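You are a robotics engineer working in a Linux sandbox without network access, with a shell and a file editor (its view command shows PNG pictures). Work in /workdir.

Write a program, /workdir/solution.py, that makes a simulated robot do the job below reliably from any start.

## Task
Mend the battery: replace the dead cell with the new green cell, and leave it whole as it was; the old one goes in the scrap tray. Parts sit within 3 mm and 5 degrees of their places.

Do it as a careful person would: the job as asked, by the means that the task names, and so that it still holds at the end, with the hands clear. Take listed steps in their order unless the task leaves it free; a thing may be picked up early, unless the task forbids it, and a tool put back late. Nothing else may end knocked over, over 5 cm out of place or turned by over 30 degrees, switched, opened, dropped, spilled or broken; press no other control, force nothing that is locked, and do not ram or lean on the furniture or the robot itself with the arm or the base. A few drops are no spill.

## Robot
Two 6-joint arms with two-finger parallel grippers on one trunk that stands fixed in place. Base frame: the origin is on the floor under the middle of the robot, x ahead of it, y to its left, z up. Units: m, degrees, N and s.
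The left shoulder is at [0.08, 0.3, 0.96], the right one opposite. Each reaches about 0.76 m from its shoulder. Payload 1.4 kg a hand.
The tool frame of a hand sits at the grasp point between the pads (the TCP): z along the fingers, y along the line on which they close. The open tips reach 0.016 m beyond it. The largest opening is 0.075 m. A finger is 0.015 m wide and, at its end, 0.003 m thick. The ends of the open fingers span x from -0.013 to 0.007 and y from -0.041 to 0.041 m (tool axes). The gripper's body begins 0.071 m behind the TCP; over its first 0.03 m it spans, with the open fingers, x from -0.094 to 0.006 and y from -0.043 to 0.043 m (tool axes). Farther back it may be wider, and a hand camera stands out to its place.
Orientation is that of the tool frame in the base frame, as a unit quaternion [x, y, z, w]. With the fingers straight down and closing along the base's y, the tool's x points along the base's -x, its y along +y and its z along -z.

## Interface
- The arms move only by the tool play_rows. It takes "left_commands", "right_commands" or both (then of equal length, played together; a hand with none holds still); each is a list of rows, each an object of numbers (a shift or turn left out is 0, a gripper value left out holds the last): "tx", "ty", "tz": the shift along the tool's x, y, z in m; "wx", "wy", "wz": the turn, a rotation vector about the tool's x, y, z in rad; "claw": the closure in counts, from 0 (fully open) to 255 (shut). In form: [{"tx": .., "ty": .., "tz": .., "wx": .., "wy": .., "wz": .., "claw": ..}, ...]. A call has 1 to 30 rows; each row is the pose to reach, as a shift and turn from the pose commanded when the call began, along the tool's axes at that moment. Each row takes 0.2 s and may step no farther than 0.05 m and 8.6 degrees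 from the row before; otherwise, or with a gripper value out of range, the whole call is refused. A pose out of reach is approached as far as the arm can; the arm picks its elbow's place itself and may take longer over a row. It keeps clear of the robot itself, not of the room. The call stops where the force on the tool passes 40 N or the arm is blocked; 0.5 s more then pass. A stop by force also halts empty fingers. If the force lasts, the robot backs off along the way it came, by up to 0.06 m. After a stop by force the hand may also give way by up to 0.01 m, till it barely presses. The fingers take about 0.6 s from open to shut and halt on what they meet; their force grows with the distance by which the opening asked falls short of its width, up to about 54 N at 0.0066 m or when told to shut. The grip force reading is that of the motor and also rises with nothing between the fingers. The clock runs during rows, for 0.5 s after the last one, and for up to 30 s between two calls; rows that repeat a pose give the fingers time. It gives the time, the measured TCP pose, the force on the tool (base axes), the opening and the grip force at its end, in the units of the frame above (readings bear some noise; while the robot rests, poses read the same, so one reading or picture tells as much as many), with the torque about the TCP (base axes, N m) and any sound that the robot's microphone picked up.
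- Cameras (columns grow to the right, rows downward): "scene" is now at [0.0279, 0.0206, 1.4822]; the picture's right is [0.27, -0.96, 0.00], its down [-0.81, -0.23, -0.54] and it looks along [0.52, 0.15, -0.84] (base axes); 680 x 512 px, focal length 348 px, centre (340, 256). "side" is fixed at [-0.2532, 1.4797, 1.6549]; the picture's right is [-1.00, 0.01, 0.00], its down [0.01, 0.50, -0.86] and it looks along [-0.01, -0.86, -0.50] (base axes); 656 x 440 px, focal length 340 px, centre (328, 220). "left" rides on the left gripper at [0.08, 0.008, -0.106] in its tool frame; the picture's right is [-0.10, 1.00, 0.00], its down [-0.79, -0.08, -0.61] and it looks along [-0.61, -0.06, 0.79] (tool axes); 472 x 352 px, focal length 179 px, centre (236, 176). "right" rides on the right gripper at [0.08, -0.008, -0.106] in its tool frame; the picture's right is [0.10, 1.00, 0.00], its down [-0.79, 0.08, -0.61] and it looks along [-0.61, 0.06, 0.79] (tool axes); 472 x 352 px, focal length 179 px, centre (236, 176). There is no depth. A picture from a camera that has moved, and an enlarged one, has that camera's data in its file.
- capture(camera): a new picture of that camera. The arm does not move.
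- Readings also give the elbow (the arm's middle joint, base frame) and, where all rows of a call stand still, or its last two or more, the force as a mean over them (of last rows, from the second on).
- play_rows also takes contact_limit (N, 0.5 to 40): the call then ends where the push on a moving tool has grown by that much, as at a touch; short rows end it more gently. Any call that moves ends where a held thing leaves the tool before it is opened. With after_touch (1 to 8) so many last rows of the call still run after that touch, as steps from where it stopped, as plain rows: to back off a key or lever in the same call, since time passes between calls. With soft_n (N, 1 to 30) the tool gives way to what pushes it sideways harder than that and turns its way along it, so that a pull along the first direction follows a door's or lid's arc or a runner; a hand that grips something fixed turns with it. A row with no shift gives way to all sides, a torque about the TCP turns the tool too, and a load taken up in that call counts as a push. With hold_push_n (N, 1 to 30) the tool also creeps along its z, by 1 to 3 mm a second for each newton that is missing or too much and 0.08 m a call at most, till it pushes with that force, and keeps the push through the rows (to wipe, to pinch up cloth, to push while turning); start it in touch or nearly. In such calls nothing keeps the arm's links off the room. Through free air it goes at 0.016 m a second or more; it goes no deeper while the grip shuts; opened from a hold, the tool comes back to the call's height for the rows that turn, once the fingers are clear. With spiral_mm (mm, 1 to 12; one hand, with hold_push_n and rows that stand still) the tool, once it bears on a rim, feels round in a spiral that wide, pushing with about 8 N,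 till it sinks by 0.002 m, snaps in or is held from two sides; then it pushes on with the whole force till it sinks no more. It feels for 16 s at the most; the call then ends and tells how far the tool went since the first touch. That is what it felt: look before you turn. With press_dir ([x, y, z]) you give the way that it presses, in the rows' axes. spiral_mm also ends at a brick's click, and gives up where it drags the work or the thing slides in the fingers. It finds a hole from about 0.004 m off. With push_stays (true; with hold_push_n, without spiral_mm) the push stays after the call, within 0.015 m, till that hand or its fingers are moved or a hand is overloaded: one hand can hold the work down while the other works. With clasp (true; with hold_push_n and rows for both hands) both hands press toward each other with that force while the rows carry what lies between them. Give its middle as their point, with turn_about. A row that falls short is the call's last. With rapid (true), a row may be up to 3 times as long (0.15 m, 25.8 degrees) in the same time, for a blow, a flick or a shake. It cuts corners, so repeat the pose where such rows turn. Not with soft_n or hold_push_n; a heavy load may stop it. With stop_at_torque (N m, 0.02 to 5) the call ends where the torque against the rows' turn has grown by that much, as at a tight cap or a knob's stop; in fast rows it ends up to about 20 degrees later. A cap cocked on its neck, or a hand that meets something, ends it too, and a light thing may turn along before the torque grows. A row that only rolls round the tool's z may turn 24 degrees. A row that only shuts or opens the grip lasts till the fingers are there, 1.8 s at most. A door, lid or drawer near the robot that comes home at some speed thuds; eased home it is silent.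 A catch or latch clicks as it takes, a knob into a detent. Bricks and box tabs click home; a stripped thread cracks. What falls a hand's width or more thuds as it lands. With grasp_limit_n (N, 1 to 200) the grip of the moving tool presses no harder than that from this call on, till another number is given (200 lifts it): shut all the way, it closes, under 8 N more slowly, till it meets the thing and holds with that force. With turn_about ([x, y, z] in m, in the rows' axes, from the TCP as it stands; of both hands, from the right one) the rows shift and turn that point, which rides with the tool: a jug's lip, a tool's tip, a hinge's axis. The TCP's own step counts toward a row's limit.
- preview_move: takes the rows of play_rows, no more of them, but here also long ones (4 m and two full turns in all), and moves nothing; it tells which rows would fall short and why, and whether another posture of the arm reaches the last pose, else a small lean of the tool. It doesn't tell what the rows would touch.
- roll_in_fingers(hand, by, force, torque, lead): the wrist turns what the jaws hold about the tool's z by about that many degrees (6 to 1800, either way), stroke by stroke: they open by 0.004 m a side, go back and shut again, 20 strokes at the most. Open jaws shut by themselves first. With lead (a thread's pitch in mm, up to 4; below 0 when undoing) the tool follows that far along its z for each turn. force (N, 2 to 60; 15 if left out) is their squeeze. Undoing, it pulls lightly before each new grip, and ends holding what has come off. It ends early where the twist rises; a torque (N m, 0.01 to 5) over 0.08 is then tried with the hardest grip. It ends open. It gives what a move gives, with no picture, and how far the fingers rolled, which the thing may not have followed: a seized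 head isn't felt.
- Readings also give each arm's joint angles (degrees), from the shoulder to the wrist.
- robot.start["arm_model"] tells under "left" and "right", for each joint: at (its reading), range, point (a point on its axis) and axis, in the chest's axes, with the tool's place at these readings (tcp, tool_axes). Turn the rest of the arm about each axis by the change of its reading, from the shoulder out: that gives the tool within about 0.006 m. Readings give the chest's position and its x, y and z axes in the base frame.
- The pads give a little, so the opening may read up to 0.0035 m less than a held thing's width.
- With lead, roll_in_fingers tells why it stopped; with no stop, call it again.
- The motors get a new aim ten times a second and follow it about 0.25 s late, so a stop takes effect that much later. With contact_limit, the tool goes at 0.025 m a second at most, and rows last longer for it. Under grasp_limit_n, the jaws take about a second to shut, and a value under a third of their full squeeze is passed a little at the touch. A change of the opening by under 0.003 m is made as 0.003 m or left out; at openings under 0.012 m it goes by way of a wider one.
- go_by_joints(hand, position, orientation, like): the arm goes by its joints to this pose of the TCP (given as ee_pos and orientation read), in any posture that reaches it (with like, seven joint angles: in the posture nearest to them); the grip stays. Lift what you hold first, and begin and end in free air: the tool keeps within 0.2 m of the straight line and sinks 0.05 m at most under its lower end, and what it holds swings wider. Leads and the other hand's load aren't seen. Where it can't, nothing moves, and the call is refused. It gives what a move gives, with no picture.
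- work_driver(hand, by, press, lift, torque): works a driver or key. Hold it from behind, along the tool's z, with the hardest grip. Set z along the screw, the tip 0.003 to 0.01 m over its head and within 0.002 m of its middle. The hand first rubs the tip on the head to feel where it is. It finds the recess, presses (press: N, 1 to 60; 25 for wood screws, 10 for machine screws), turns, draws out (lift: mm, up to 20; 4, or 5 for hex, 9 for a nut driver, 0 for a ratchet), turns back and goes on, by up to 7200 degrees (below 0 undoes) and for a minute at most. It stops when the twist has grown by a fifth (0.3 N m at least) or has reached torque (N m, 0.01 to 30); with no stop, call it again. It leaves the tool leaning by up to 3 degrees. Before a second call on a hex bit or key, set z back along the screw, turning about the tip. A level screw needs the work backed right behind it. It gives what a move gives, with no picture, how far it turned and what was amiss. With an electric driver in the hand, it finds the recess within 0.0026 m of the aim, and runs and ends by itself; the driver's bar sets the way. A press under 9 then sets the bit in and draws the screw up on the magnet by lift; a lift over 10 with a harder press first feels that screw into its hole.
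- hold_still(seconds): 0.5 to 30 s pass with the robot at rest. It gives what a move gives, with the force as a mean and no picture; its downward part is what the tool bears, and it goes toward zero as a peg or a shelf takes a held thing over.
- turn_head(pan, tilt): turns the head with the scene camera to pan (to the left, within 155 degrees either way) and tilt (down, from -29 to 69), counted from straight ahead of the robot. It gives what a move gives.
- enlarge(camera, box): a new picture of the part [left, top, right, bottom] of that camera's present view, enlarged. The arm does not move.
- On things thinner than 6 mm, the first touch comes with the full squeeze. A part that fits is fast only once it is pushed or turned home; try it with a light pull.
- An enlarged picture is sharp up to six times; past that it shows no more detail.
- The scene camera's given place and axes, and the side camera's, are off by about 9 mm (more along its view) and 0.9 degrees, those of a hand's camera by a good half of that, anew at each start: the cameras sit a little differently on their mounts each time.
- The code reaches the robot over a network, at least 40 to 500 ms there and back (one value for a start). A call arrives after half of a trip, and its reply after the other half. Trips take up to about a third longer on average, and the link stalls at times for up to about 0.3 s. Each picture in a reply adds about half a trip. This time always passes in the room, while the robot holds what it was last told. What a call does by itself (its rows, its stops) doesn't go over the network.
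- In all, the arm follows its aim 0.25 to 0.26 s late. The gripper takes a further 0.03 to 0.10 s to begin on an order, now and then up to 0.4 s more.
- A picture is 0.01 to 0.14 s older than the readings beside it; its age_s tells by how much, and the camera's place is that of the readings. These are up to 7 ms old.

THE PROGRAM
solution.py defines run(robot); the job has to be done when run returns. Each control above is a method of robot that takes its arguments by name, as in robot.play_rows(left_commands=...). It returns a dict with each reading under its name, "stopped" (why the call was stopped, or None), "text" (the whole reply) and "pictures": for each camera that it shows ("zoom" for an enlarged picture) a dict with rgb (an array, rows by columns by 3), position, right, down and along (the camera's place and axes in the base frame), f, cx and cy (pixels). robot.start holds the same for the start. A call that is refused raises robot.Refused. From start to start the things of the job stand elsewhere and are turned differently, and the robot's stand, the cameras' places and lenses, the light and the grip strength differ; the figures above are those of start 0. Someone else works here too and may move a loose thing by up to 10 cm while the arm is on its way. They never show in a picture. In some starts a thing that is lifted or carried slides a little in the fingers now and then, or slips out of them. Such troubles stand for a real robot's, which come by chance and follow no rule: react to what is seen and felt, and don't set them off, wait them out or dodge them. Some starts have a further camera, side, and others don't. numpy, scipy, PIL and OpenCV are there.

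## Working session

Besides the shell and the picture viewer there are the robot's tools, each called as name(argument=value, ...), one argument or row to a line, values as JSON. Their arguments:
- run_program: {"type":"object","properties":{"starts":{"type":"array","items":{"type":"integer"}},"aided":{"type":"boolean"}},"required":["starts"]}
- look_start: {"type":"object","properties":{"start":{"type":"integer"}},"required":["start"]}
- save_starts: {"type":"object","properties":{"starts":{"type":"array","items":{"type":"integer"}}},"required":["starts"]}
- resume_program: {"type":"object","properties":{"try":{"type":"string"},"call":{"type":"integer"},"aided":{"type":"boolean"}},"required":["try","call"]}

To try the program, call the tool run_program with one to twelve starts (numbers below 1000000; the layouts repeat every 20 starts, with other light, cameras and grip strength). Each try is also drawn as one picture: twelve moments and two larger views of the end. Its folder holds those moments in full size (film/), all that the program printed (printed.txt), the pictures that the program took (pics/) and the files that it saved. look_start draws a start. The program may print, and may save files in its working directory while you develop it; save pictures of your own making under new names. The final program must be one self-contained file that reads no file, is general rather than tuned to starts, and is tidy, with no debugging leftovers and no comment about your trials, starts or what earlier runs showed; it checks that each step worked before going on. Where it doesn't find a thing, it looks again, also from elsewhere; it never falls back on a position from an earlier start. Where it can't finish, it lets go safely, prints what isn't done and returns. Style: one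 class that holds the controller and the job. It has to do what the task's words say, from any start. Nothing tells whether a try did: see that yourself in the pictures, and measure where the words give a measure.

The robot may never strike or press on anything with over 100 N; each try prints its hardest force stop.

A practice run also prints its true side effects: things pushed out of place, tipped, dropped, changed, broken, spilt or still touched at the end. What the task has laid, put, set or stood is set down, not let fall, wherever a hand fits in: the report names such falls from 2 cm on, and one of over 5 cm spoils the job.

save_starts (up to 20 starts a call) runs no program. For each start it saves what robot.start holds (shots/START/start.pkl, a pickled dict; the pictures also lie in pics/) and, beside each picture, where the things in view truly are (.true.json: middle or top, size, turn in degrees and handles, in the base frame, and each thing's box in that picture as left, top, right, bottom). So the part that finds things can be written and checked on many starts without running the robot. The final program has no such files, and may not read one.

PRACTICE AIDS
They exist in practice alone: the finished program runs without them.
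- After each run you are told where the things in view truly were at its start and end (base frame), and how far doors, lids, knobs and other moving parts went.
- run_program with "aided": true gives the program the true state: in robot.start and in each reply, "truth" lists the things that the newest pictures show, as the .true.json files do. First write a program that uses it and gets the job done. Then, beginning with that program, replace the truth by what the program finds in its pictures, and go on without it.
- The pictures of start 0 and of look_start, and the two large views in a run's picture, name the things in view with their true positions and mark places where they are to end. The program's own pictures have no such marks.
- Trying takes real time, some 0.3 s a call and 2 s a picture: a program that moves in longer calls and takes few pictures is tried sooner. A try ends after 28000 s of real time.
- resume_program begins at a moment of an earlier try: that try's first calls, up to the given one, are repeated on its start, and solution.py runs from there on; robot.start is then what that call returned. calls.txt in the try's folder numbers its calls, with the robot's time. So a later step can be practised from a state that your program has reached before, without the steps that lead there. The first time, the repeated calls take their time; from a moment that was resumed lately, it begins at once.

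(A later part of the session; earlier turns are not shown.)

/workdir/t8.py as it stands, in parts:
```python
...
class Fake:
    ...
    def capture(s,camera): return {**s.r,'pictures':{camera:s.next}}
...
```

View /workdir/runs/052_start136/film.png

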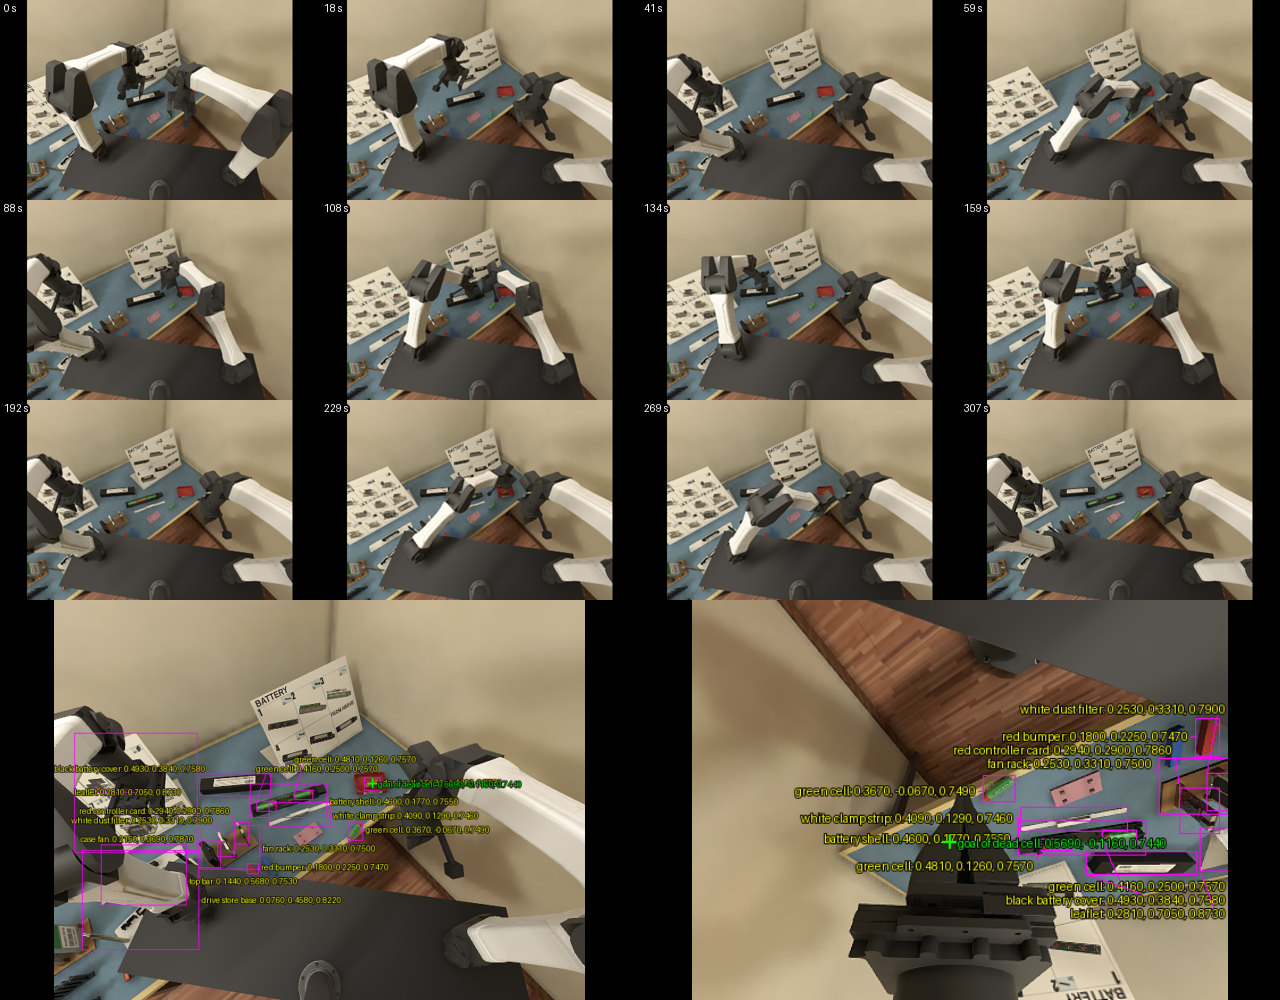

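```bash
cd /workdir; sed -n 185,216p runs/052_start136/calls.txt | cut -c1-400; cat dbg2.py | head -120
```

```text
185 258.6 s play_rows
186 259.6 s play_rows
187 260.7 s play_rows
188 261.6 s play_rows
189 262.5 s play_rows
190 263.4 s play_rows
191 264.6 s play_rows
192 265.4 s play_rows
193 266.5 s play_rows
194 267.4 s play_rows
195 268.4 s play_rows
196 269.3 s play_rows
197 270.4 s play_rows
198 271.3 s play_rows
199 272.3 s play_rows
200 273.2 s play_rows
201 274.1 s play_rows
202 275.1 s play_rows
203 276.1 s play_rows
204 277.1 s play_rows
205 278.2 s play_rows
206 279.2 s play_rows
207 280.1 s play_rows
208 280.9 s play_rows
209 283.0 s play_rows
210 283.9 s play_rows
211 284.8 s play_rows
212 285.7 s play_rows
213 288.0 s play_rows
214 290.3 s play_rows
215 292.6 s play_rows
216 293.9 s play_rows

import pickle,time
class Dbg(BatteryMender):
    def __init__(s,robot):
        s.nfit=0; s.truth={}; s.ncall=0; s.quiet=False
        super().__init__(robot)
    def note(s,r):
        s.ncall+=1
        for t in r.get('truth') or []:
            if 'centre' in t: s.truth[t['name']]=t
        if r.get('stopped') or r.get('heard'): s.say('   !!',r.get('stopped'),r.get('heard'))
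        return super().note(r)
    def say(s,*a):
        with open('log.txt','a') as f: print(f'[{s.ncall} {s.reading["t"]}]',*a,file=f)
    def fit(s,views,things,reach,guess=None):
        s.nfit+=1
        st={k:v for k,v in vars(s).items() if k in('frames','things','cov','trunk','arms','left','right','shell','cover','strip','cells','new_cell','tray','dead_cell','cameras','bench','clutter','home','reading')}
        st['reading']={k:v for k,v in s.reading.items() if k not in('pictures','truth')}
        pickle.dump((st,[SimpleNamespace(**{**vars(v),'rgb':None}) for v in views],things,reach,guess),open(f'fit{s.nfit:03d}.pkl','wb'))
        e=super().fit(views,things,reach,guess)
        for i,v in enumerate(views): draw(v,e).save(f'fit{s.nfit:03d}_{i}.jpg',quality=85)
        def d(t):
            own=[x for x in e if x.body in s.parts_of(t)]
            if not own: return t.name+':none'
            g=np.concatenate([x.good[x.telling] for x in own]); a=np.concatenate([x.across[x.telling] for x in own])
            return f'{t.name}:{s.score(t,e,3):.2f}({g.sum()}/{len(g)},{g[a].sum()}/{a.sum()})'
        s.say(f'  fit{s.nfit} r{reach*1000:.0f}',' '.join(d(t) for t in things))
        return e
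    def shoot(s,camera,points=None):
        v=super().shoot(camera,points); v.file=s.ncall; v.gain=s.gains[camera]; return v
    def state(s):
        s.say('   state',[(t.name,mm(t.p).tolist(),round(float(yaw_of(t.R)),1)) for t in s.things if t.known and t.parent is not s.shell])
    def dump(s,name):
        r=s.robot; s.robot=None; pickle.dump(vars(s),open(name,'wb')); s.robot=r
    def plan(s,thing,goals,seating):
        t0=time.process_time(); g,p,R,d=super().plan(thing,goals,seating)
        s.say('plan',thing.name,g.arm.hand,'lean',round(float(np.degrees(np.arcsin(g.axes[0,2])))),'flip' if g.axes[1,1]<0 else '','rough' if g.rough else '','->',mm(p),round(float(yaw_of(R))),'tilt',round(float(np.degrees(np.arcsin(R[2,0])))),d,f'{time.process_time()-t0:.1f}s')
        return g,p,R,d
    def missing_in(s,views,things,u=None):
        v=super().missing_in(views,things,u)
        if v: s.say('   MISSING',[t.name for t in v])
        for t in things:
            if s.holder_of(t): s.say('     in hand',t.name,mm(-t.at@t.axes-s.holder_of(t).grasp.at),rv(s.holder_of(t).grasp.axes@t.axes))
            if t is not s.shell and s.shell in things and t is not s.tray and np.abs(s.off_seat(t)).max()<0.06: s.say('     off seat',t.name,mm(s.off_seat(t)).tolist())
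        return v
    def persist(s,step):
        ok=super().persist(step); s.say('== step done',ok); s.state()
        if step==s.survey: s.dump('state.pkl')
        return ok
    def settle(s,arm,p,R,within,step=0.025):
        n=s.ncall
        try: super().settle(arm,p,R,within,step)
        finally:
            e=np.linalg.norm(np.r_[arm.tool.p-p,0.06*turn_of(R.T@arm.tool.R)])
            if within>0.01 and (s.ncall-n>1 or e>0.015): s.say('   LEG',s.ncall-n,round(e*1000),mm(p))
    def recover(s):
        s.say('RECOVER'); super().recover(); s.state()
    def play(s,arm,rows,**o):
        try: super().play(arm,rows,**o)
        finally:
            r=s.reading; s.say('       play',arm.hand,len(rows),list(o),'p',mm(arm.tool.p),'F',r[arm.hand+'_force'],'w',arm.width)
for _n in ('survey','bring_battery','pull_off','clasp','set_down','seat','put_in','find','travel','sort_cells','set_aside'):
    def _w(n):
        def f(s,*a,**k):
            if n!='travel': s.say(n,*[x.name for x in a if hasattr(x,'name')])
            try: return getattr(BatteryMender,n)(s,*a,**k)
            except RuntimeError as e:
                s.say('FAIL in',n,e); raise
        return f
    setattr(Dbg,_n,_w(_n))
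```

```bash
cd /workdir; cat src/a_head.py
```

```text
"""Mends the battery: takes off its cover and clamp strip, swaps the dead cell for the new one and closes it again.

Every thing is a few coloured solids whose outlines are fitted to the pictures. One Kalman filter holds the places
of the things together with the errors of the cameras and the arms, so each look also calibrates the robot. Grasps,
places to put things and the ways between them are chosen on a height map of the bench, made from the same pictures.
"""
from functools import cache
from itertools import combinations, product
from types import SimpleNamespace

import cv2
import numpy as np
from scipy.ndimage import distance_transform_edt
from scipy.spatial import ConvexHull
from scipy.spatial.transform import Rotation as Rot

TABLE_Z = 0.74
UP = np.array([0.0, 0.0, 1.0])
# ANY stands for a mirror or an unknown background: whatever differs from its neighbour. OTHER only hides things.
BENCH, BLACK, WHITE, GREEN, RED, BROWN, PINK, GREY, ANY, OTHER = range(10)
BENCH_RGB = np.array([100.0, 123.0, 144.0])
# Per colour: mean and spread of log(R/G) and of log(B/G), then the range of brightness.
COLOURS = {BENCH: (-0.21, 0.07, 0.16, 0.07, 0.42, 1.5), BLACK: (0.02, 0.16, -0.03, 0.19, 0.0, 0.62),
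           WHITE: (0.0, 0.07, -0.02, 0.08, 0.85, 9.0), GREEN: (-0.65, 0.36, -0.55, 0.30, 0.2, 2.2),
           RED: (1.2, 0.5, -0.08, 0.2, 0.25, 1.7), BROWN: (0.42, 0.17, -0.62, 0.30, 0.25, 1.7),
           PINK: (0.36, 0.13, 0.11, 0.08, 0.5, 2.0), GREY: (0.0, 0.1, 0.0, 0.12, 0.0, 0.9)}


# ---------------------------------------------------------------- geometry

def unit(v):
    return np.asarray(v, float) / np.linalg.norm(v, axis=-1, keepdims=True)


def turn(vector):
    return Rot.from_rotvec(vector).as_matrix()


def turn_of(R):
    return Rot.from_matrix(R).as_rotvec()


def about_z(degrees):
    return turn(np.multiply.outer(np.radians(degrees), UP))


def yaw_of(R):
    return np.degrees(np.arctan2(R[..., 1, 0], R[..., 0, 0]))


def wrap(degrees):
    return (degrees + 180.0) % 360.0 - 180.0


def skew(v):
    return np.cross(np.eye(3), v)


def poise(heading=0.0, lean=0.0, side=0.0):
    """Tool axes from above: the camera behind as seen along the heading, the fingers tipped ahead and to the left."""
    angles = np.stack(np.broadcast_arrays(heading, side, -np.asarray(lean)), -1)
    return Rot.from_euler("ZXY", angles, degrees=True).as_matrix() @ np.diag([-1.0, 1.0, -1.0])


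# ---------------------------------------------------------------- shapes, given in mm

def hull(corners, colour, bevel=0.0):
    """A convex solid from its corners, grown by a rounded bevel."""
    corners = np.array(corners, float) / 1000.0
    shape = ConvexHull(corners)
    normals, creases = shape.equations[:, :3], []
    for i, neighbours in enumerate(shape.neighbors):
        for k, j in enumerate(neighbours):
            if j > i and normals[i] @ normals[j] < 0.9999:
                creases.append((*corners[np.delete(shape.simplices[i], k)], normals[i], normals[j]))
    planes = np.unique(shape.equations.round(7), axis=0) - [0, 0, 0, bevel / 1000.0]
    return SimpleNamespace(corners=corners, planes=planes, creases=creases, radius=bevel / 1000.0, colour=colour,
                           axis=None)


def box(x, y, z, colour, bevel=0.0):
    solid = hull(list(product(*[(min(span) + bevel, max(span) - bevel) for span in (x, y, z)])), colour, bevel)
    solid.corners = np.array(list(product(x, y, z))) / 1000.0
    return solid


def rod(x, radius, colour):
    """A cylinder round the x axis."""
    axis = np.array([[x[0], 0, 0], [x[1], 0, 0]]) / 1000.0
    corners = np.array(list(product(x, (-radius, radius), (-radius, radius)))) / 1000.0
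    planes = np.array([[-1, 0, 0, axis[0, 0]], [1, 0, 0, -axis[1, 0]]])
    return SimpleNamespace(corners=corners, planes=planes, creases=[], radius=radius / 1000.0, colour=colour, axis=axis)


def cell_shape(colour):
    """A cell about its middle; the red band marks its +x end, and the other end is bare metal."""
    return [rod((-32, 22.8), 9.25, colour), rod((22.8, 31.4), 9.25, RED), rod((31.4, 31.5), 9.2, colour),
            rod((-32.2, -32), 7.3, ANY)]


def shell_shape():
    """The shell about the middle of its underside, the connector toward +x: base, connector, board and end posts."""
    solids = [box((-124, 124), (-25, 25), (0, 8), BLACK, 1.2), box((120, 154), (-17, 17), (0, 16), BLACK, 1.4),
              box((-100, 100), (10.2, 21), (8, 9.5), GREEN)]
    for end in (-1, 1):
        solids.append(box((107.5 * end, 116 * end), (-14.5, 5.5), (8, 26.5), BLACK))
        solids.append(box((114 * end, 116 * end), (-14.5, 5.5), (26.5, 31), BLACK))
    return solids


def strip_shape():
    """The clamp strip about the middle of its underside: the part of the blade that shows white, and the handle."""
    return [box((-113.3, 113.3), (-7, 7), (1.5, 3.1), WHITE, 0.3),
            box((-35.2, 35.2), (-6.2, 6.2), (3, 12.2), WHITE, 0.7)]


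def cover_shape():
    """The cover about the middle of its rim, and its label."""
    return [box((-124, 124), (-25, 25), (0, 36), BLACK, 1.2), box((-75.2, 75.2), (-17.2, 17.2), (36, 36.1), WHITE)]


def tray_shape():
    """The tray about the middle of its underside: its floor, and its wall piece by piece."""
    ring = [(58.8, 35.5), (53, 41.3), (-53, 41.3), (-58.8, 35.5)]
    ring += [(-x, -y) for x, y in ring]
    walls = [hull([(x * inward, y * inward, z) for x, y in pair for inward in (1, 0.96) for z in (1.2, 23.8)], RED, 1.2)
             for pair in zip(ring, ring[1:] + ring[:1])]
    return [box((-56, 56), (-38.5, 38.5), (0, 4), RED)] + walls


def finger_shape(width):
    """Both fingers in the tool's axes, at an opening given in m."""
    tip = [(x, y, 16) for x in (-3.5, 6.2) for y in (0, 2.6)]
    knuckle = [(-11.6, 0, 9), (6.6, 7.1, -10.5), (6.6, 0, -10.5)]
    root = [(5.7, 0, -56), (5.7, 26.9, -56), (-60.3, 0, -62), (-60.3, 8, -62)]
    return [hull([(x, side * (500 * width + y), z) for x, y, z in knuckle + rest], GREY)
            for side in (-1, 1) for rest in (tip, root)]


def hand_shape():
    """The gripper's body, the wrist and the camera on its stalk, in the tool's axes."""
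    return [box((-96, 10), (-46, 46), (-104, -54), OTHER), box((-115, -8), (-36, 36), (-250, -100), OTHER),
            box((-20, 94), (-22, 22), (-135, -110), OTHER)]


def trunk_shape():
    """The plate that the arms stand on, and their feet, in the base frame."""
    return [box((-70, 168), (-430, 430), (800, 874), OTHER)] + [box((15, 105), (y - 45, y + 45), (874, 1000), OTHER)
                                                                for y in (-300, 300)]


def points_of(solids):
    return np.vstack([solid.corners for solid in solids])


def corners_of(bodies):
    return np.vstack([body.p + points_of(body.solids) @ body.R.T for body in bodies])


def cloud_of(solids, step):
    """Points about that far apart all over some solids, their corners among them."""
    points = np.vstack([np.linspace(a, b, 2 + int(np.linalg.norm(a - b) / step))
                        for solid in solids for a, b in combinations(solid.corners, 2)])
    return np.vstack([points_of(solids), points[np.unique((points / step).round(), axis=0, return_index=True)[1]]])


@cache
def hand_cloud(width):
    """Points all over the hand and its camera, at an opening given in m."""
    camera = box((73, 103), (-22, 22), (-130, -100), OTHER)
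    return np.vstack([cloud_of(finger_shape(width), 0.012), cloud_of(hand_shape() + [camera], 0.035)])


# ---------------------------------------------------------------- pictures

def pixels_of(rgb):
    return cv2.blur(rgb, (3, 3))[::2, ::2].reshape(-1, 3) + 0.5


def tint_of(rgb):
    """A camera's colour cast, from a whole picture of it: the darkest parts are the robot's own grey."""
    pixels = pixels_of(rgb)
    dark = pixels[np.argsort(pixels.sum(1))[:len(pixels) // 7]]
    return np.median(dark / dark[:, 1:2], 0)


def bench_gain(rgb, tint):
    """Gains that give the bench top its standard colour, or None where too little of it shows."""
    pixels = pixels_of(rgb)
    r, g, b = (pixels / tint).T
    blue = (b > 1.25 * r) & (g > 1.12 * r) & (b > 1.06 * g) & (b < 2.1 * r) & (g > 55)
    return BENCH_RGB / np.median(pixels[blue], 0) if blue.mean() > 0.04 else None


def likeness(rgb):
    """How well balanced pixels match each colour, from 0 to 1, along a new last axis."""
    r, g, b = np.moveaxis(rgb + 4.0, -1, 0)
    u, v, light = np.log(r / g), np.log(b / g), (r + g + b - 12.0) / BENCH_RGB.sum()
    out = np.zeros(rgb.shape[:-1] + (OTHER + 1,), np.float32)
    for colour, (u0, du, v0, dv, dim, bright) in COLOURS.items():
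        far = ((u - u0) / du) ** 2 + ((v - v0) / dv) ** 2
        out[..., colour] = np.clip(np.minimum(light - dim, bright - light) / 0.12 + 0.5, 0, 1) / (1 + (far / 3) ** 3)
    out[..., BLACK] = np.maximum(out[..., BLACK], np.clip((0.3 - light) / 0.08, 0, 1))
    out[..., GREY] = np.maximum(out[..., GREY], out[..., BLACK])
    out[..., WHITE] = np.maximum(out[..., WHITE], np.clip((np.minimum(np.minimum(r, g), b) - 185) / 20, 0, 1))
    return out


def project(view, points):
    local = (np.asarray(points) - view.camera.p) @ view.camera.R
    return view.centre + view.f * local[..., :2] / np.maximum(local[..., 2:], 1e-3)


def rays(view, pixels):
    flat = (np.asarray(pixels, float) - view.centre) / view.f
    return unit(np.concatenate([flat, np.ones(flat.shape[:-1] + (1,))], -1) @ view.camera.R.T)


def inside(view, pixels, margin=0):
    return ((pixels >= margin) & (pixels <= view.size - 1 - margin)).all(-1)


def sample(image, pixels):
    flat = np.asarray(pixels, np.float32).reshape(len(pixels), -1, 2)
    out = cv2.remap(image, flat[..., 0], flat[..., 1], cv2.INTER_LINEAR, borderMode=cv2.BORDER_REPLICATE)
    return out.reshape(np.shape(pixels)[:-1] + image.shape[2:])


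def bench_grid(centre, half, step, height):
    """Level points round a centre; the first index runs along x, the second along y."""
    ticks = np.arange(-round(half / step), round(half / step) + 1) * step
    x, y = np.meshgrid(centre[0] + ticks, centre[1] + ticks, indexing="ij")
    return np.stack([x, y, np.full_like(x, height)], -1)


def square_round(centre, half):
    return bench_grid(centre, half, half, TABLE_Z).reshape(-1, 3)


def cast(origin, ways, bodies):
    """Distance and colour of what each ray meets first; past the bodies lies the bench."""
    depth, colour = np.full(len(ways), 9.0), np.full(len(ways), BENCH)
    for body in bodies:
        start, all_ways = (origin - body.p) @ body.R, ways @ body.R
        for solid in body.solids:
            middle = solid.corners.mean(0)
            size = np.linalg.norm(solid.corners - middle, axis=1).max()
            close = np.flatnonzero((middle - start) @ (middle - start) - (all_ways @ (middle - start)) ** 2 < size ** 2)
            way = all_ways[close]
            rate = solid.planes[:, :3] @ way.T
            meet = -(solid.planes[:, :3] @ start + solid.planes[:, 3])[:, None] / np.where(rate == 0, 1e-12, rate)
            near, far = np.where(rate < 0, meet, -9.0).max(0), np.where(rate >= 0, meet, 9.0).min(0)
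            if solid.axis is not None:
                square, half = (way[:, 1:] ** 2).sum(1) + 1e-12, way[:, 1:] @ start[1:]
                chord = np.sqrt(np.maximum(half ** 2 - square * (start[1:] @ start[1:] - solid.radius ** 2), 0))
                near, far = np.maximum(near, (-half - chord) / square), np.minimum(far, (chord - half) / square)
            hit = (near < far) & (near > 0) & (near < depth[close])
            depth[close[hit]], colour[close[hit]] = near[hit], solid.colour
    return depth, colour


def outline(solid, eye, step):
    """Points and tangents along the outline of a solid as seen from the eye, in its body's axes."""
    points, tangents = [np.zeros((0, 3))], [np.zeros((0, 3))]
    lines = [(a, b, m + n) for a, b, m, n in solid.creases
             if ((eye - a) @ m > solid.radius) != ((eye - a) @ n > solid.radius)]
    if solid.axis is not None:
        angle = np.linspace(0, 2 * np.pi, int(np.clip(9 * solid.radius / step, 10, 36)), endpoint=False)
        ring = np.stack([0 * angle, np.cos(angle), np.sin(angle)], 1)
        for end, sign in zip(solid.axis, (-1, 1)):
            lines.append((*solid.axis, sign * np.cross([1, 0, 0], eye - end)))
            points.append(end + ring * solid.radius)
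            tangents.append(np.cross([1, 0, 0], ring))
    for a, b, outward in lines:
        length, along = np.linalg.norm(b - a), unit(b - a)
        count = int(np.clip(length / step, 1, 60))
        sight = eye - a - along * ((eye - a) @ along)
        side = unit(np.cross(along, sight))
        slant = min(solid.radius / np.linalg.norm(sight), 1.0)
        bulge = solid.radius * (side * np.sign(side @ outward) * np.sqrt(1 - slant ** 2) + unit(sight) * slant)
        points.append(a + bulge + np.outer((np.arange(count) + 0.7) / (count + 0.4), b - a))
        tangents.append(np.tile(along, (count, 1)))
    return np.vstack(points), np.vstack(tangents)


def expected_edge(view, body, scene, bench):
    """The points of a body's outline that should show between two colours; bench marks the bench on the map."""
    eye, finger = view.camera.p, body.solids[0].colour == GREY
    scale = view.f / np.linalg.norm(body.p - eye)
    parts = [outline(solid, (eye - body.p) @ body.R, 7 / scale) for solid in body.solids if solid.colour != OTHER]
    local, tangent = (np.vstack(column) for column in zip(*parts))
    world = body.p + local @ body.R.T
    pixel = project(view, world)
    along = project(view, world + 1e-4 * tangent @ body.R.T) - pixel
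    keep = inside(view, pixel, 5) & (np.linalg.norm(along, axis=1) > 1e-4)
    local, world, pixel, normal = local[keep], world[keep], pixel[keep], unit(along[keep])[:, ::-1] * [1, -1]
    across = pixel[:, None] + normal[:, None] * np.array([-3.5, -1.8, 0, 1.8, 3.5])[:, None]
    ways = rays(view, across)
    depth, colour = (a.reshape(-1, 5) for a in cast(eye, ways.reshape(-1, 3), scene))
    ground = eye + ways[:, 2] * (TABLE_Z - eye[2]) / np.minimum(ways[:, 2, 2:], -1e-3)
    unknown = (colour == BENCH) & (finger | ~bench[map_index(ground)])[:, None]
    colour[unknown] = ANY
    keep = ((depth[:, 2] > np.linalg.norm(world - eye, axis=1) - 0.003) & (colour != OTHER).all(1)
            & (colour[:, 0] == colour[:, 1]) & (colour[:, 3] == colour[:, 4]) & (colour[:, 1] != colour[:, 3])
            & ((colour == GREY).any(1) == finger) & ~np.isin(colour, (GREY, BLACK)).all(1))
    return SimpleNamespace(view=view, body=body, scale=scale, local=local[keep], pixel=pixel[keep], normal=normal[keep],
                           sides=colour[keep][:, [1, 3]], doubtful=unknown[keep].any(1))


def find_edge(edge, distance):
    """Looks across each expected point, up to that distance in m, for the step between its two colours.

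    A soft step may be a shadow's, so its place counts for less.
    """
    edge.reach = reach = int(np.clip(distance * edge.scale, 2, 60))
    offsets, rows = np.arange(-reach - 4, reach + 5), np.arange(len(edge.pixel))
    spots = edge.pixel[:, None] + edge.normal[:, None] * offsets[:, None]
    along = edge.normal[:, None, ::-1] * [1, -1]
    profile = sum(sample(edge.view.rgb, spots + k * along) for k in (-1.5, 0, 1.5)) / 3
    like = likeness(profile)
    shaded = (edge.sides != BLACK).all(1)
    like[shaded, :, BENCH] = like[shaded][..., [BENCH, GREY]].max(2)
    like[..., ANY] = 1 - like[rows, :, edge.sides.min(1)]
    before, after = (cv2.blur(like[rows, :, colours], (3, 1)) for colours in edge.sides.T)
    match = np.minimum(before[:, 1:-7], after[:, 7:-1])
    slope = np.linalg.norm(profile[:, 5:-3] - profile[:, 3:-5], axis=2)
    best = np.argmax(match * slope * (1 - 0.3 * (offsets[4:-4] / reach) ** 2), 1)
    window = profile[rows[:, None], best[:, None] + np.arange(1, 8)]
    step = window[:, 5:].mean(1) - window[:, :2].mean(1)
    rise = np.maximum((np.diff(window, axis=1) * step[:, None]).sum(2), 0)
    rise = np.maximum(rise - 0.2 * rise.max(1, keepdims=True), 0)
    shift = offsets[4:-4][best] + rise @ (np.arange(6) - 2.5) / (rise.sum(1) + 1e-9)
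    edge.found = edge.pixel + edge.normal * shift[:, None]
    sharpness = slope[rows, best] / (np.linalg.norm(window[:, 6] - window[:, 0], axis=1) + 1e-9)
    edge.blur = np.clip(1 + (0.58 - sharpness) / 0.03, 1, 6)
    edge.good = (match[rows, best] > 0.45) & (slope[rows, best] > 14) & inside(edge.view, edge.found, 3)
    return edge


def misfit(edge):
    """Per point: the error in pixels, its noise, and how it grows with a shift and turn of the body in its axes."""
    view, body = edge.view, edge.body
    world = body.p + edge.local @ body.R.T
    seen = (world - view.camera.p) @ view.camera.R
    slope = np.c_[edge.normal, -(edge.normal * seen[:, :2]).sum(1) / seen[:, 2]] * view.f / seen[:, 2:]
    slope = slope @ view.camera.R.T @ body.R
    error = ((project(view, world) - edge.found) * edge.normal).sum(1)
    return error, np.hypot(edge.blur, 0.0006 * view.f / seen[:, 2]), np.c_[slope, np.cross(edge.local, slope)]


def twist_of(frame):
    """Turns a shift and turn in a frame's axes into a twist about the base frame's origin."""
    return np.block([[frame.R, skew(frame.p) @ frame.R], [np.zeros((3, 3)), frame.R]])


def colour_map(view, grid, step):
    """The likeness of each colour at the points of a grid."""
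    blur = 0.4 * step * view.f / np.linalg.norm(grid.mean((0, 1)) - view.camera.p)
    return likeness(sample(cv2.GaussianBlur(view.rgb, (0, 0), max(blur, 0.3)), project(view, grid)))


def match_on_bench(view, parts, others, centre, radius, yaws):
    """The likeliest places on the bench of a thing made of these parts: (score, middle, yaw), best first."""
    root, eye = parts[0], view.camera.p
    corners = np.vstack([(part.p + points_of(part.solids) @ part.R.T - root.p) @ root.R for part in parts])
    size = np.linalg.norm(corners[:, :2], axis=1).max()
    step, height = max(0.002, size / 40), TABLE_Z + 0.6 * np.ptp(corners[:, 2])
    patch = bench_grid(centre, size + np.ptp(corners[:, 2]) * 0.7 + 4 * step, step, height)
    grid = bench_grid(centre, step * (len(patch) // 2 + round(radius / step)), step, height)
    like = colour_map(view, grid, step)
    hidden = cast(eye, unit(grid - eye).reshape(-1, 3), others)[1].reshape(grid.shape[:2]) != BENCH
    like[hidden | ~inside(view, project(view, grid))] = 0.3
    ways, found = unit(patch - eye).reshape(-1, 3), []
    for yaw in yaws:
        at, R = np.r_[centre[:2], TABLE_Z - corners[:, 2].min()], about_z(yaw) @ root.R.T
        ghosts = [SimpleNamespace(p=at + R @ (part.p - root.p), R=R @ part.R, solids=part.solids) for part in parts]
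        colour = cast(eye, ways, ghosts)[1].reshape(patch.shape[:2])
        away = distance_transform_edt(colour == BENCH)
        colour[(away > 0) & ((away < 1.5) | (away > 4))] = OTHER
        masks = {c: (colour == c).astype(np.float32) for c in set(np.unique(colour)) - {ANY, OTHER}}
        weights = {c: min(mask.sum(), 400.0) ** 0.3 for c, mask in masks.items()}
        score = sum(cv2.matchTemplate(np.ascontiguousarray(like[..., c]), mask, cv2.TM_CCORR) * weights[c] / mask.sum()
                    for c, mask in masks.items()) / sum(weights.values())
        spot = np.unravel_index(np.argmax(score), score.shape)
        found.append((score[spot], at + np.r_[(np.array(spot) - len(score) // 2) * step, 0], yaw))
    return sorted(found, key=lambda entry: -entry[0])


# ---------------------------------------------------------------- the map of the bench

MAP_STEP = 0.004
MAP_MIDDLE = np.array([0.45, 0.15, TABLE_Z])
MAP = bench_grid(MAP_MIDDLE, 0.5, MAP_STEP, TABLE_Z)
TALLEST, LOW, SHEET_SLOPE = 0.3, 0.016, 2.2


def map_index(points):
    index = np.clip(((points[..., :2] - MAP[0, 0, :2]) / MAP_STEP).round().astype(int), 0, len(MAP) - 1)
    return index[..., 0], index[..., 1]


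def covered(shape, pixels):
    """A mask of the convex hull of some pixels."""
    outer = cv2.convexHull(np.clip(pixels, -9999, 9999).round().astype(np.int32))
    return cv2.fillConvexPoly(np.zeros(shape, np.uint8), outer, 1) > 0


def shadow_of(points):
    """The part of the map that lies under the convex hull of some points."""
    return covered(MAP.shape[:2], np.stack(map_index(points)[::-1], -1))


def widen(image, radius):
    disc = cv2.getStructuringElement(cv2.MORPH_ELLIPSE, (2 * round(radius) + 1,) * 2)
    return cv2.dilate(image.astype(np.float32), disc)


def silhouette(view, bodies):
    mask = np.zeros(view.rgb.shape[:2], bool)
    for corners in [body.p + solid.corners @ body.R.T for body in bodies for solid in body.solids]:
        if ((corners - view.camera.p) @ view.camera.R[:, 2]).min() > 0.02:
            mask |= covered(mask.shape, project(view, corners))
    return mask


def clutter_in(view, things, trunk):
    """How high things other than these can stand on the map, going by one view.

    A spot in the air is free where the bench or a known thing shows behind it. Pink plates are low, as is what lies
    right by the trunk, and large white sheets lean back from their feet.
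    """
    like, eye = likeness(cv2.blur(view.rgb, (3, 3))), view.camera.p
    scale = view.f / (eye[2] - TABLE_Z)
    clear = (like[..., BENCH] > 0.3) | (widen(silhouette(view, things), 2 + 0.005 * scale) > 0)
    low = widen((like[..., PINK] > 0.5) | silhouette(view, [trunk]), 2 + 0.004 * scale) > 0
    tops = cv2.medianBlur(np.where(clear, 0.0, np.where(low, LOW, TALLEST)).astype(np.float32), 5)
    sheet = cv2.GaussianBlur(like[..., WHITE] * ~clear, (0, 0), 0.015 * scale)

    def seen(image, points, otherwise):
        pixels = project(view, points)
        return np.where(inside(view, pixels), sample(image, pixels), otherwise)

    heights, away = np.full(MAP.shape[:2], TALLEST), unit((MAP - eye) * [1, 1, 0] + 1e-9)
    for level in np.r_[np.arange(0.27, 0.03, -0.015), 0.024, LOW, 0.008, 0.0]:
        free = seen(tops, MAP + level * UP, TALLEST) < level + 0.001
        before_foot = seen(tops, MAP - away * level / SHEET_SLOPE, TALLEST) < 0.001
        free |= (seen(sheet, MAP + level * UP, 0) > 0.5) & before_foot
        heights[free] = level
    return np.where(heights > 0, widen(heights, 2), 0)


def headroom(maps, chain, cloud, p, R):
    """Per height map and pose of an arm's tool: how far a cloud in its axes keeps above what the map shows.

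    The motor on the wrist counts too; it sticks out away from the shoulder, however the hand is rolled.
    """
    wrist = p + R @ (-0.044, 0, -0.166)
    across = unit(np.cross(UP, wrist - chain.points[0]))
    out = unit(np.cross(R[..., 2], across))
    motor = np.array(list(product((0.04, 0.086), (-0.03, 0, 0.03), (-0.03, 0.03))))
    points = np.concatenate([p[:, None] + cloud @ np.swapaxes(R, 1, 2),
                             wrist[:, None] + motor @ np.stack([out, across, np.cross(out, across)], 1)], 1)
    index = map_index(points)
    return np.array([(points[..., 2] - TABLE_Z - heights[index]).min(1) for heights in maps])


# ---------------------------------------------------------------- arms

def chain_of(model, chest):
    """An arm's joints; the elbow is kept bent, since a stretched arm is hard to control."""
    used = np.linalg.norm(model["axis"], axis=1) > 0.5
    limits = np.radians(model["range"])[used].T
    limits[0, 2] = np.radians(28)
    return SimpleNamespace(used=used, at=np.radians(model["at"])[used], limits=limits,
                           points=np.array(model["point"])[used] + chest, axes=unit(np.array(model["axis"])[used]),
                           p=np.array(model["tcp"]) + chest, R=turn(turn_of(np.array(model["tool_axes"]).T)))


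def forward(chain, angles):
    """The tool's place and axes at these joint angles (one set or many), with the joints' places and axes."""
    R = np.broadcast_to(np.eye(3), angles.shape[:-1] + (3, 3))
    shift, points, axes = np.zeros(R.shape[:-1]), [], []
    for point, axis, angle in zip(chain.points, chain.axes, np.moveaxis(angles - chain.at, -1, 0)):
        points.append(R @ point + shift)
        axes.append(R @ axis)
        R = R @ turn(np.multiply.outer(angle, axis))
        shift = points[-1] - R @ point
    return R @ chain.p + shift, R @ chain.R, np.stack(points, -2), np.stack(axes, -2)


def inverse(chain, p, R, seed=None):
    """Joint angles for tool poses (one or many), and how far in m they fall short. The place counts before the turn."""
    low, high = chain.limits if seed is None else (seed - 1, seed + 1)
    if seed is None:
        way, known = p - chain.points[0], chain.p - chain.points[0]
        seed = np.tile(np.radians([0.0, 40.0, 75.0, 50.0, 90.0, 0.0]), p.shape[:-1] + (1,))
        swing = np.arctan2(way[..., 1], way[..., 0]) - np.arctan2(known[1], known[0])
        seed[..., 0] = chain.at[0] + chain.axes[0, 2] * swing
    angles = seed
    for _ in range(25):
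        at, axes_now, points, axes = forward(chain, angles)
        error = np.concatenate([p - at, 0.1 * turn_of(R @ np.swapaxes(axes_now, -1, -2))], -1)
        if np.abs(error).max(initial=0) < 1e-6:
            break
        slope = np.concatenate([np.cross(axes, at[..., None, :] - points), 0.1 * axes], -1)
        for _ in range(2):
            damped = slope @ np.swapaxes(slope, -1, -2) + 2e-5 * np.eye(6)
            change = np.linalg.solve(damped, slope @ error[..., None])[..., 0]
            slope[angles == np.where(change > 0, high, low)] = 0
        angles = np.clip(angles + change / np.maximum(1.0, np.abs(change).max(-1, keepdims=True) / 0.35), low, high)
    return angles, np.linalg.norm(error, axis=-1)


def limbs_of(chain, angles):
    """Rough bodies for the upper arm, the forearm and the wrist."""
    _, _, points, axes = forward(chain, angles)
    return [SimpleNamespace(p=a, R=np.c_[unit(b - a), axes[1], np.cross(unit(b - a), axes[1])],
                            solids=[box((-45, 1000 * np.linalg.norm(b - a) + 45), (-42, 42), depth, OTHER)])
            for a, b, depth in zip(points[1:], points[2:], ((-45, 45), (-35, 90), (-45, 45)))]


def claw_for(opening):
    return int(round(255 * np.clip(1 - opening / 0.075, 0, 1)))
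```

```bash
cd /workdir; sed -n 170,184p runs/052_start136/calls.txt | cut -c1-400; sed -n 1,140p src/b_core.py; cat mk.sh x0.py x3.py; ls runs/052_start136/film
```

```text
170 243.2 s play_rows
171 244.5 s play_rows
172 246.8 s play_rows
173 247.0 s enlarge
174 247.3 s capture
175 248.9 s play_rows
176 249.9 s play_rows
177 250.8 s play_rows
178 251.7 s play_rows
179 252.8 s play_rows
180 253.7 s play_rows
181 254.8 s play_rows
182 255.7 s play_rows
183 256.6 s play_rows
184 257.5 s play_rows


# ---------------------------------------------------------------- the job

# How far a frame may be from where it is thought to be: three shifts in mm, three turns in degrees.
FIXED = (0.02, 0.02, 0.02, 0.01, 0.01, 0.01)
SEATED = (0.3, 0.3, 0.2, 0.2, 0.1, 0.15)
LYING = (15, 15, 0.2, 0.1, 0.1, 6)
PROPPED = (15, 15, 3, 0.1, 5, 8)
NUDGED = (3, 3, 0, 0, 0, 1.5)
HELD = (4, 1, 3, 2, 5, 1.5)
SLID = (1, 0, 1, 0.2, 1.5, 0.2)
LOOSE = (3, 3, 3, 3, 2, 2)
FALLEN = (8, 8, 5, 8, 5, 8)
SLACK = (1.2, 1.2, 1.2, 0.5, 0.5, 0.5)
PICTURE_BIAS = (0.15, 0.15, 0.15, 0.08, 0.08, 0.08)
# Where the parts sit in the shell, and where the right hand holds it down: on top of the connector.
COVER_SEAT = (0.0, 0.0, 0.008)
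STRIP_SEAT = (0.0, -0.0045, 0.0265)
CELL_SEATS = [(x, -0.0045, 0.0172) for x in (-0.07, 0.0, 0.07)]
PRESS_SPOT = (0.137, 0.0, 0.018)
# How the parts are handled. rest: the height of the origin when lying; waist: that of the grasp over the origin;
# pinch: how far past the TCP that point lies; opening and breadth: the fingers' gap before and in the grasp;
# span: how far off its middle it can be held; hover: the height from which it goes straight into its seat;
# pushes: what to try in turn till it is home; pull: where along it, and at what lean, it comes out of its catches.
FIRM = [dict(force=20), dict(force=25, spiral_mm=4), dict(force=30)]
LIGHT = [dict(force=8, spiral_mm=3)]
COVER = dict(rest=0.0, waist=0.021, pinch=0.004, opening=0.075, breadth=0.05, span=0.06, leans=(0, 10, 20, 30),
             hover=0.009, pushes=FIRM, pull=(0.06, 30))
STRIP = dict(rest=0.0, waist=0.008, pinch=0.011, opening=0.032, breadth=0.0125, span=0.024, leans=(0, 10, 20, 30),
             hover=0.008, pushes=FIRM, pull=(0.015, 18))
CELL = dict(rest=0.00925, waist=0.0, pinch=0.012, opening=0.032, breadth=0.0185, span=0.022,
            leans=(-14, -7, 0, 10, 20, 28, 35), hover=0.016, pushes=LIGHT, pull=None)
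TRAY_INSIDE = np.array([0.055, 0.0375])
# The hands' poses out of the way, and the left hand's when it searches the bench.
PARKS = {"left": (np.array([0.22, 0.44, 0.97]), poise(20)), "right": (np.array([0.24, -0.18, 0.96]), poise(10))}
LOOKOUTS = [(np.array([0.3, y, 0.95]), poise(heading)) for y, heading in ((0.2, 70), (0.3, 0), (0.1, -30))]
# Margins round other things in m, and what it costs a hand to come within each.
MARGINS = {0.0: np.inf, 0.004: 10, 0.012: 1, 0.024: 1}
# Shares of a thing's outline that have to be found for it to count as seen, and as clearly seen.
FAIR_SCORE, GOOD_SCORE = 0.5, 0.65


def variance(spread):
    return np.r_[np.array(spread[:3]) / 1000.0, np.radians(spread[3:])] ** 2


class BatteryMender:
    """The controller and the job. A step that does not work raises RuntimeError."""

    def __init__(self, robot):
        self.robot, self.reading, self.sounds = robot, robot.start, ""
        self.frames, self.things, self.cov = [], [], np.zeros((0, 0))
        self.trunk = SimpleNamespace(p=np.zeros(3), R=np.eye(3), solids=trunk_shape())
        self.clutter, self.bench = np.full(MAP.shape[:2], TALLEST), np.ones(MAP.shape[:2], bool)
        self.neck = self.add(None, FIXED)
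        self.cameras = {"scene": self.add(self.neck, (7, 7, 9, 0.7, 0.7, 0.7))}
        self.lenses = dict(robot.start["pictures"])
        self.tints = {camera: tint_of(lens["rgb"]) for camera, lens in self.lenses.items()}
        self.gains = {camera: 1 / tint for camera, tint in self.tints.items()}
        self.neck.at, self.neck.axes = self.camera_pose(self.lenses["scene"])
        self.left, self.right = self.arms = [self.add_arm(hand) for hand in ("left", "right")]
        self.shell = self.add_thing("battery", shell_shape(), rest=0.0)
        self.cover = self.add_thing("cover", cover_shape(), COVER_SEAT, **COVER)
        self.strip = self.add_thing("clamp strip", strip_shape(), STRIP_SEAT, **STRIP)
        self.cells = [self.add_thing("cell", cell_shape(GREEN), seat, **CELL) for seat in CELL_SEATS]
        self.new_cell = self.add_thing("new cell", cell_shape(GREEN), **CELL)
        self.tray = self.add_thing("scrap tray", tray_shape(), rest=0.0)
        self.dead_cell = self.home = None
        self.least_score, self.failed = FAIR_SCORE, []
        self.note(robot.start)

    # ------------------------------------------------------------ what is known, and how well

    def add(self, parent, spread, solids=(), at=(0, 0, 0), axes=np.eye(3), chain=None):
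        """A new frame, whose place in its parent's axes (with a chain: whose joints' errors) the filter estimates."""
        first = len(self.cov)
        frame = SimpleNamespace(slot=slice(first, first + 6), parent=parent, at=np.array(at, float), axes=axes,
                                solids=list(solids), chain=chain, errors=np.zeros(6))
        self.frames.append(frame)
        self.cov = np.pad(self.cov, (0, 6))
        self.cov[frame.slot, frame.slot] = np.diag(np.radians(spread) ** 2 if chain else variance(spread))
        return frame

    def add_thing(self, name, solids, seat=None, **handling):
        """A thing that lies somewhere on the bench, or a part that sits in its seat in the shell."""
        thing = self.add(self.shell, SEATED, solids, seat) if seat else self.add(None, LYING, solids)
        vars(thing).update(handling, name=name, known=bool(seat), seen=bool(seat), fast=bool(seat),
                           seat=(thing.at, thing.axes))
        self.things.append(thing)
        return thing

    def add_arm(self, hand):
        chain = chain_of(self.reading["arm_model"][hand], np.array(self.reading["chest position"]))
        base = self.add(None, (4, 4, 4, 0.01, 0.01, 0.01))
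        joints = self.add(base, (0.6, 0.6, 0.7, 2.5, 2.5, 2.5), chain=chain)
        tool = self.add(joints, SLACK, hand_shape())
        fingers = self.add(tool, FIXED)
        (p, R), (eye, axes) = self.tool_reading(hand), self.camera_pose(self.lenses[hand])
        mount = (eye - p) @ R, R.T @ axes
        self.cameras[hand] = self.add(tool, (4.5, 4.5, 4.5, 0.45, 0.45, 0.45), (), *mount)
        return SimpleNamespace(hand=hand, chain=chain, base=base, joints=joints, tool=tool, fingers=fingers, p=p, R=R,
                               mount=mount, aligned=False, grasp=None)

    @staticmethod
    def camera_pose(picture):
        axes = np.stack([picture[key] for key in ("right", "down", "along")], 1)
        return np.array(picture["position"]), turn(turn_of(axes))

    def tool_reading(self, hand):
        return np.array(self.reading[hand + "_ee_pos"]), Rot.from_quat(self.reading[hand + "_orientation"]).as_matrix()

    def note(self, reply):
        """Takes in a call's readings. What was learnt about an arm's slack fades as the arm moves."""
        self.reading = {**self.reading, **reply}
        self.sounds += str(reply.get("heard") or "")
        for arm in self.arms:
            p, R = self.tool_reading(arm.hand)
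            keep = np.exp(-np.linalg.norm(p - arm.p) / 0.15 - np.linalg.norm(turn_of(R @ arm.R.T)))
            slot, arm.p, arm.R = arm.tool.slot, p, R
            arm.tool.at, arm.tool.axes = keep * arm.tool.at, turn(keep * turn_of(arm.tool.axes))
            self.cov[slot] *= keep
            self.cov[:, slot] *= keep
            self.cov[slot, slot] += np.diag(variance(SLACK)) * (1 - keep ** 2)
            seed = np.radians(self.reading[arm.hand + "_joint angles"])[arm.chain.used]
            arm.joints.angles = inverse(arm.chain, p, R, seed)[0]
            arm.width, arm.force = self.reading[arm.hand + "_width"], self.reading[arm.hand + "_force"]
            arm.fingers.solids = finger_shape(arm.width)
        self.update()
        return reply

    def update(self):
        """Works out each frame's pose in the base frame (p, R), and how the filter's state moves it (J)."""
        world = SimpleNamespace(p=np.zeros(3), R=np.eye(3), J=np.zeros((6, len(self.cov))))
        for frame in sorted(self.frames, key=lambda f: len(self.lineage(f))):
            parent = frame.parent or world
            frame.J = parent.J.copy()
            if frame.chain:
                frame.at, frame.axes, points, axes = forward(frame.chain, frame.angles + frame.errors)
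                frame.J[:, frame.slot] = twist_of(parent) @ np.c_[np.cross(points, axes), axes].T
#!/bin/bash
cat src/*.py dbg.py dbg2.py $1 > solution.py


def run(robot):
    BatteryMender(robot).mend()
def run(robot):
    x=Dbg(robot)
    try: x.mend()
    finally: x.dump('state_end.pkl')
00_0s.png
01_18s.png
02_41s.png
03_59s.png
04_88s.png
05_108s.png
06_134s.png
07_159s.png
08_192s.png
09_229s.png
10_269s.png
11_307s.png
```

```bash
cd /workdir; cat > x5.py <<'EOF'
def run(robot):
    r=robot.start
    print(r['text'])
    for d in (0.01,0.03,0.06):
        R=Rot.from_quat(r['left_orientation']).as_matrix()
        t=np.array([0,0,d])@R
        print(d, robot.preview_move(left_commands=[dict(tx=t[0],ty=t[1],tz=t[2])])['text'])
    t=np.array([0,0,0.03])@R
    a=robot.play_rows(left_commands=[dict(tx=t[0],ty=t[1],tz=t[2])])
    print(a['text']); print([k for k in a])
    robot.capture(camera='scene')
    try: robot.capture(camera='side')
    except Exception as e: print(e)
    R=Rot.from_quat(r['right_orientation']).as_matrix()
    t=np.array([0,-0.04,0.0])@R
    a=robot.play_rows(right_commands=[dict(tx=t[0]*k,ty=t[1]*k,tz=t[2]*k) for k in (1,2)])
    print(a['text'])
    R=Rot.from_quat(a['left_orientation']).as_matrix()
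    t=np.array([0,0,0.03])@R
    a=robot.play_rows(left_commands=[dict(tx=t[0],ty=t[1],tz=t[2])])
    print(a['text'])
EOF
cat src/*.py x5.py > solution.py
```

```text
(no output)
```

resume_program(
  try="052_start136",
  call=176,
)

```text
start 136: the program ran to its end; ended at 254 s after 8 calls; force stops 0; side effects: pack cell1 is still touched; picture: runs/053_start136/film.png
truly, at the start (base frame, m): battery shell middle [0.466, 0.164, 0.755], turned -64.0 degrees; green cell middle [0.369, -0.021, 0.749], turned -12.0 degrees; black battery cover middle [0.459, 0.178, 0.766], turned -64.0 degrees; scrap tray top [0.569, -0.116, 0.744], turned -77.0 degrees; red controller card middle [0.294, 0.29, 0.786], turned -45.0 degrees; white dust filter middle [0.253, 0.331, 0.79], turned -45.0 degrees; cradle middle [0.334, 0.087, 0.747], turned -45.0 degrees; blue bumper middle [0.212, 0.192, 0.747], turned -45.0 degrees; fan rack middle [0.253, 0.331, 0.75], turned -45.0 degrees; red bumper middle [0.18, 0.225, 0.747], turned -45.0 degrees; case fan middle [0.215, 0.369, 0.781], turned -45.0 degrees; yellow bumper middle [0.147, 0.257, 0.747], turned -45.0 degrees; scrap tray middle [0.569, -0.116, 0.752], turned -77.0 degrees; drive store base middle [0.076, 0.458, 0.822], turned -27.0 degrees; leaflet middle [0.77, 0.134, 0.873], turned -42.0 degrees
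truly, at the end (base frame, m): battery shell middle [0.46, 0.177, 0.755], turned -62.0 degrees; green cell middle [0.416, 0.25, 0.757], turned -62.0 degrees; green cell middle [0.362, -0.067, 0.807], turned -31.0 degrees; green cell middle [0.481, 0.126, 0.757], turned -62.0 degrees; white clamp strip middle [0.409, 0.129, 0.746], turned -60.0 degrees; black battery cover middle [0.493, 0.384, 0.758], turned -76.0 degrees; scrap tray top [0.569, -0.116, 0.744], turned -77.0 degrees; cradle middle [0.334, 0.087, 0.747], turned -45.0 degrees; scrap tray middle [0.569, -0.116, 0.752], turned -77.0 degrees; blue bumper middle [0.212, 0.192, 0.747], turned -45.0 degrees; red bumper middle [0.18, 0.225, 0.747], turned -45.0 degrees; red controller card middle [0.294, 0.29, 0.786], turned -45.0 degrees; white dust filter middle [0.253, 0.331, 0.79], turned -45.0 degrees; fan rack middle [0.253, 0.331, 0.75], turned -45.0 degrees; leaflet middle [0.77, 0.134, 0.873], turned -42.0 degrees
 0.9585]
right_orientation: [-0.076, 0.997, 0.013, 0.022]
right_force: [0.7, 0.7, 1.3]
right_moment: [0.02, 0.01, 0.0]
right_width: 0.0
right_grasp_force: 40.1
right_joint angles: [29.5, -2.6, 0.0, 111.7, 68.0, 89.7, 20.8]
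right_elbow: [0.0668, -0.2959, 1.2241]
left joints allow a turn about the tool's z of: [0.0, -100.0]
chest position: [-0.0001, 0.0, 0.9599]
chest axes: [[1.0, 0.0, 0.0], [0.0, 1.0, 0.0], [0.0, 0.0, 1.0]]
head pan, tilt: [8.0, 58.9]
['stopped', 'text', 't', 'left_ee_pos', 'left_orientation', 'left_force', 'left_moment', 'left_width', 'left_grasp_force', 'left_joint angles', 'left_elbow', 'left hand out of reach, approached as far as the arm can', 'right_ee_pos', 'right_orientation', 'right_force', 'right_moment', 'right_width', 'right_grasp_force', 'right_joint angles', 'right_elbow', "left joints allow a turn about the tool's z of", 'chest position', 'chest axes', 'head pan, tilt', 'pictures']
t: 253.2
left_ee_pos: [0.355, -0.0823, 0.7988]
left_orientation: [0.282, 0.918, -0.084, 0.264]
left_force: [0.2, -0.2, -1.2]
left_moment: [-0.01, 0.03, 0.02]
left_width: 0.0169
left_grasp_force: 52.4
left_joint angles: [54.4, 38.9, 0.0, 98.3, 12.2, 100.4, 17.3]
left_elbow: [0.1681, 0.149, 1.165]
right_ee_pos: [0.2534, -0.2535, 0.9589]
right_orientation: [-0.074, 0.997, 0.011, 0.024]
right_force: [-0.3, 0.1, 0.1]
right_moment: [0.0, -0.02, -0.05]
right_width: 0.0
right_grasp_force: 39.9
right_joint angles: [12.1, -8.9, 0.0, 117.1, 68.9, 89.2, 3.6]
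right_elbow: [0.0401, -0.3039, 1.221]
right joints allow a turn about the tool's z of: [120.0, -130.0]
chest position: [-0.0001, 0.0, 0.9599]
chest axes: [[1.0, 0.0, 0.0], [0.0, 1.0, 0.0], [0.0, 0.0, 1.0]]
head pan, tilt: [8.0, 58.9]
t: 254.1
left_ee_pos: [0.3541, -0.0811, 0.8273]
left_orientation: [0.283, 0.918, -0.083, 0.264]
left_force: [0.1, -0.1, -1.3]
left_moment: [-0.03, 0.01, 0.0]
left_width: 0.0169
left_grasp_force: 51.8
left_joint angles: [54.4, 35.5, 0.0, 96.6, 17.4, 100.3, 17.3]
left_elbow: [0.161, 0.159, 1.1749]
right_ee_pos: [0.2533, -0.2537, 0.9589]
right_orientation: [-0.073, 0.997, 0.01, 0.024]
right_force: [1.2, -0.1, 0.7]
right_moment: [-0.04, -0.05, -0.04]
right_width: 0.0
right_grasp_force: 40.0
right_joint angles: [12.0, -8.9, 0.0, 117.2, 68.9, 89.2, 3.6]
right_elbow: [0.0401, -0.3039, 1.221]
left joints allow a turn about the tool's z of: [140.0, -100.0]
chest position: [-0.0001, 0.0, 0.9599]
chest axes: [[1.0, 0.0, 0.0], [0.0, 1.0, 0.0], [0.0, 0.0, 1.0]]
head pan, tilt: [8.0, 58.9]
```

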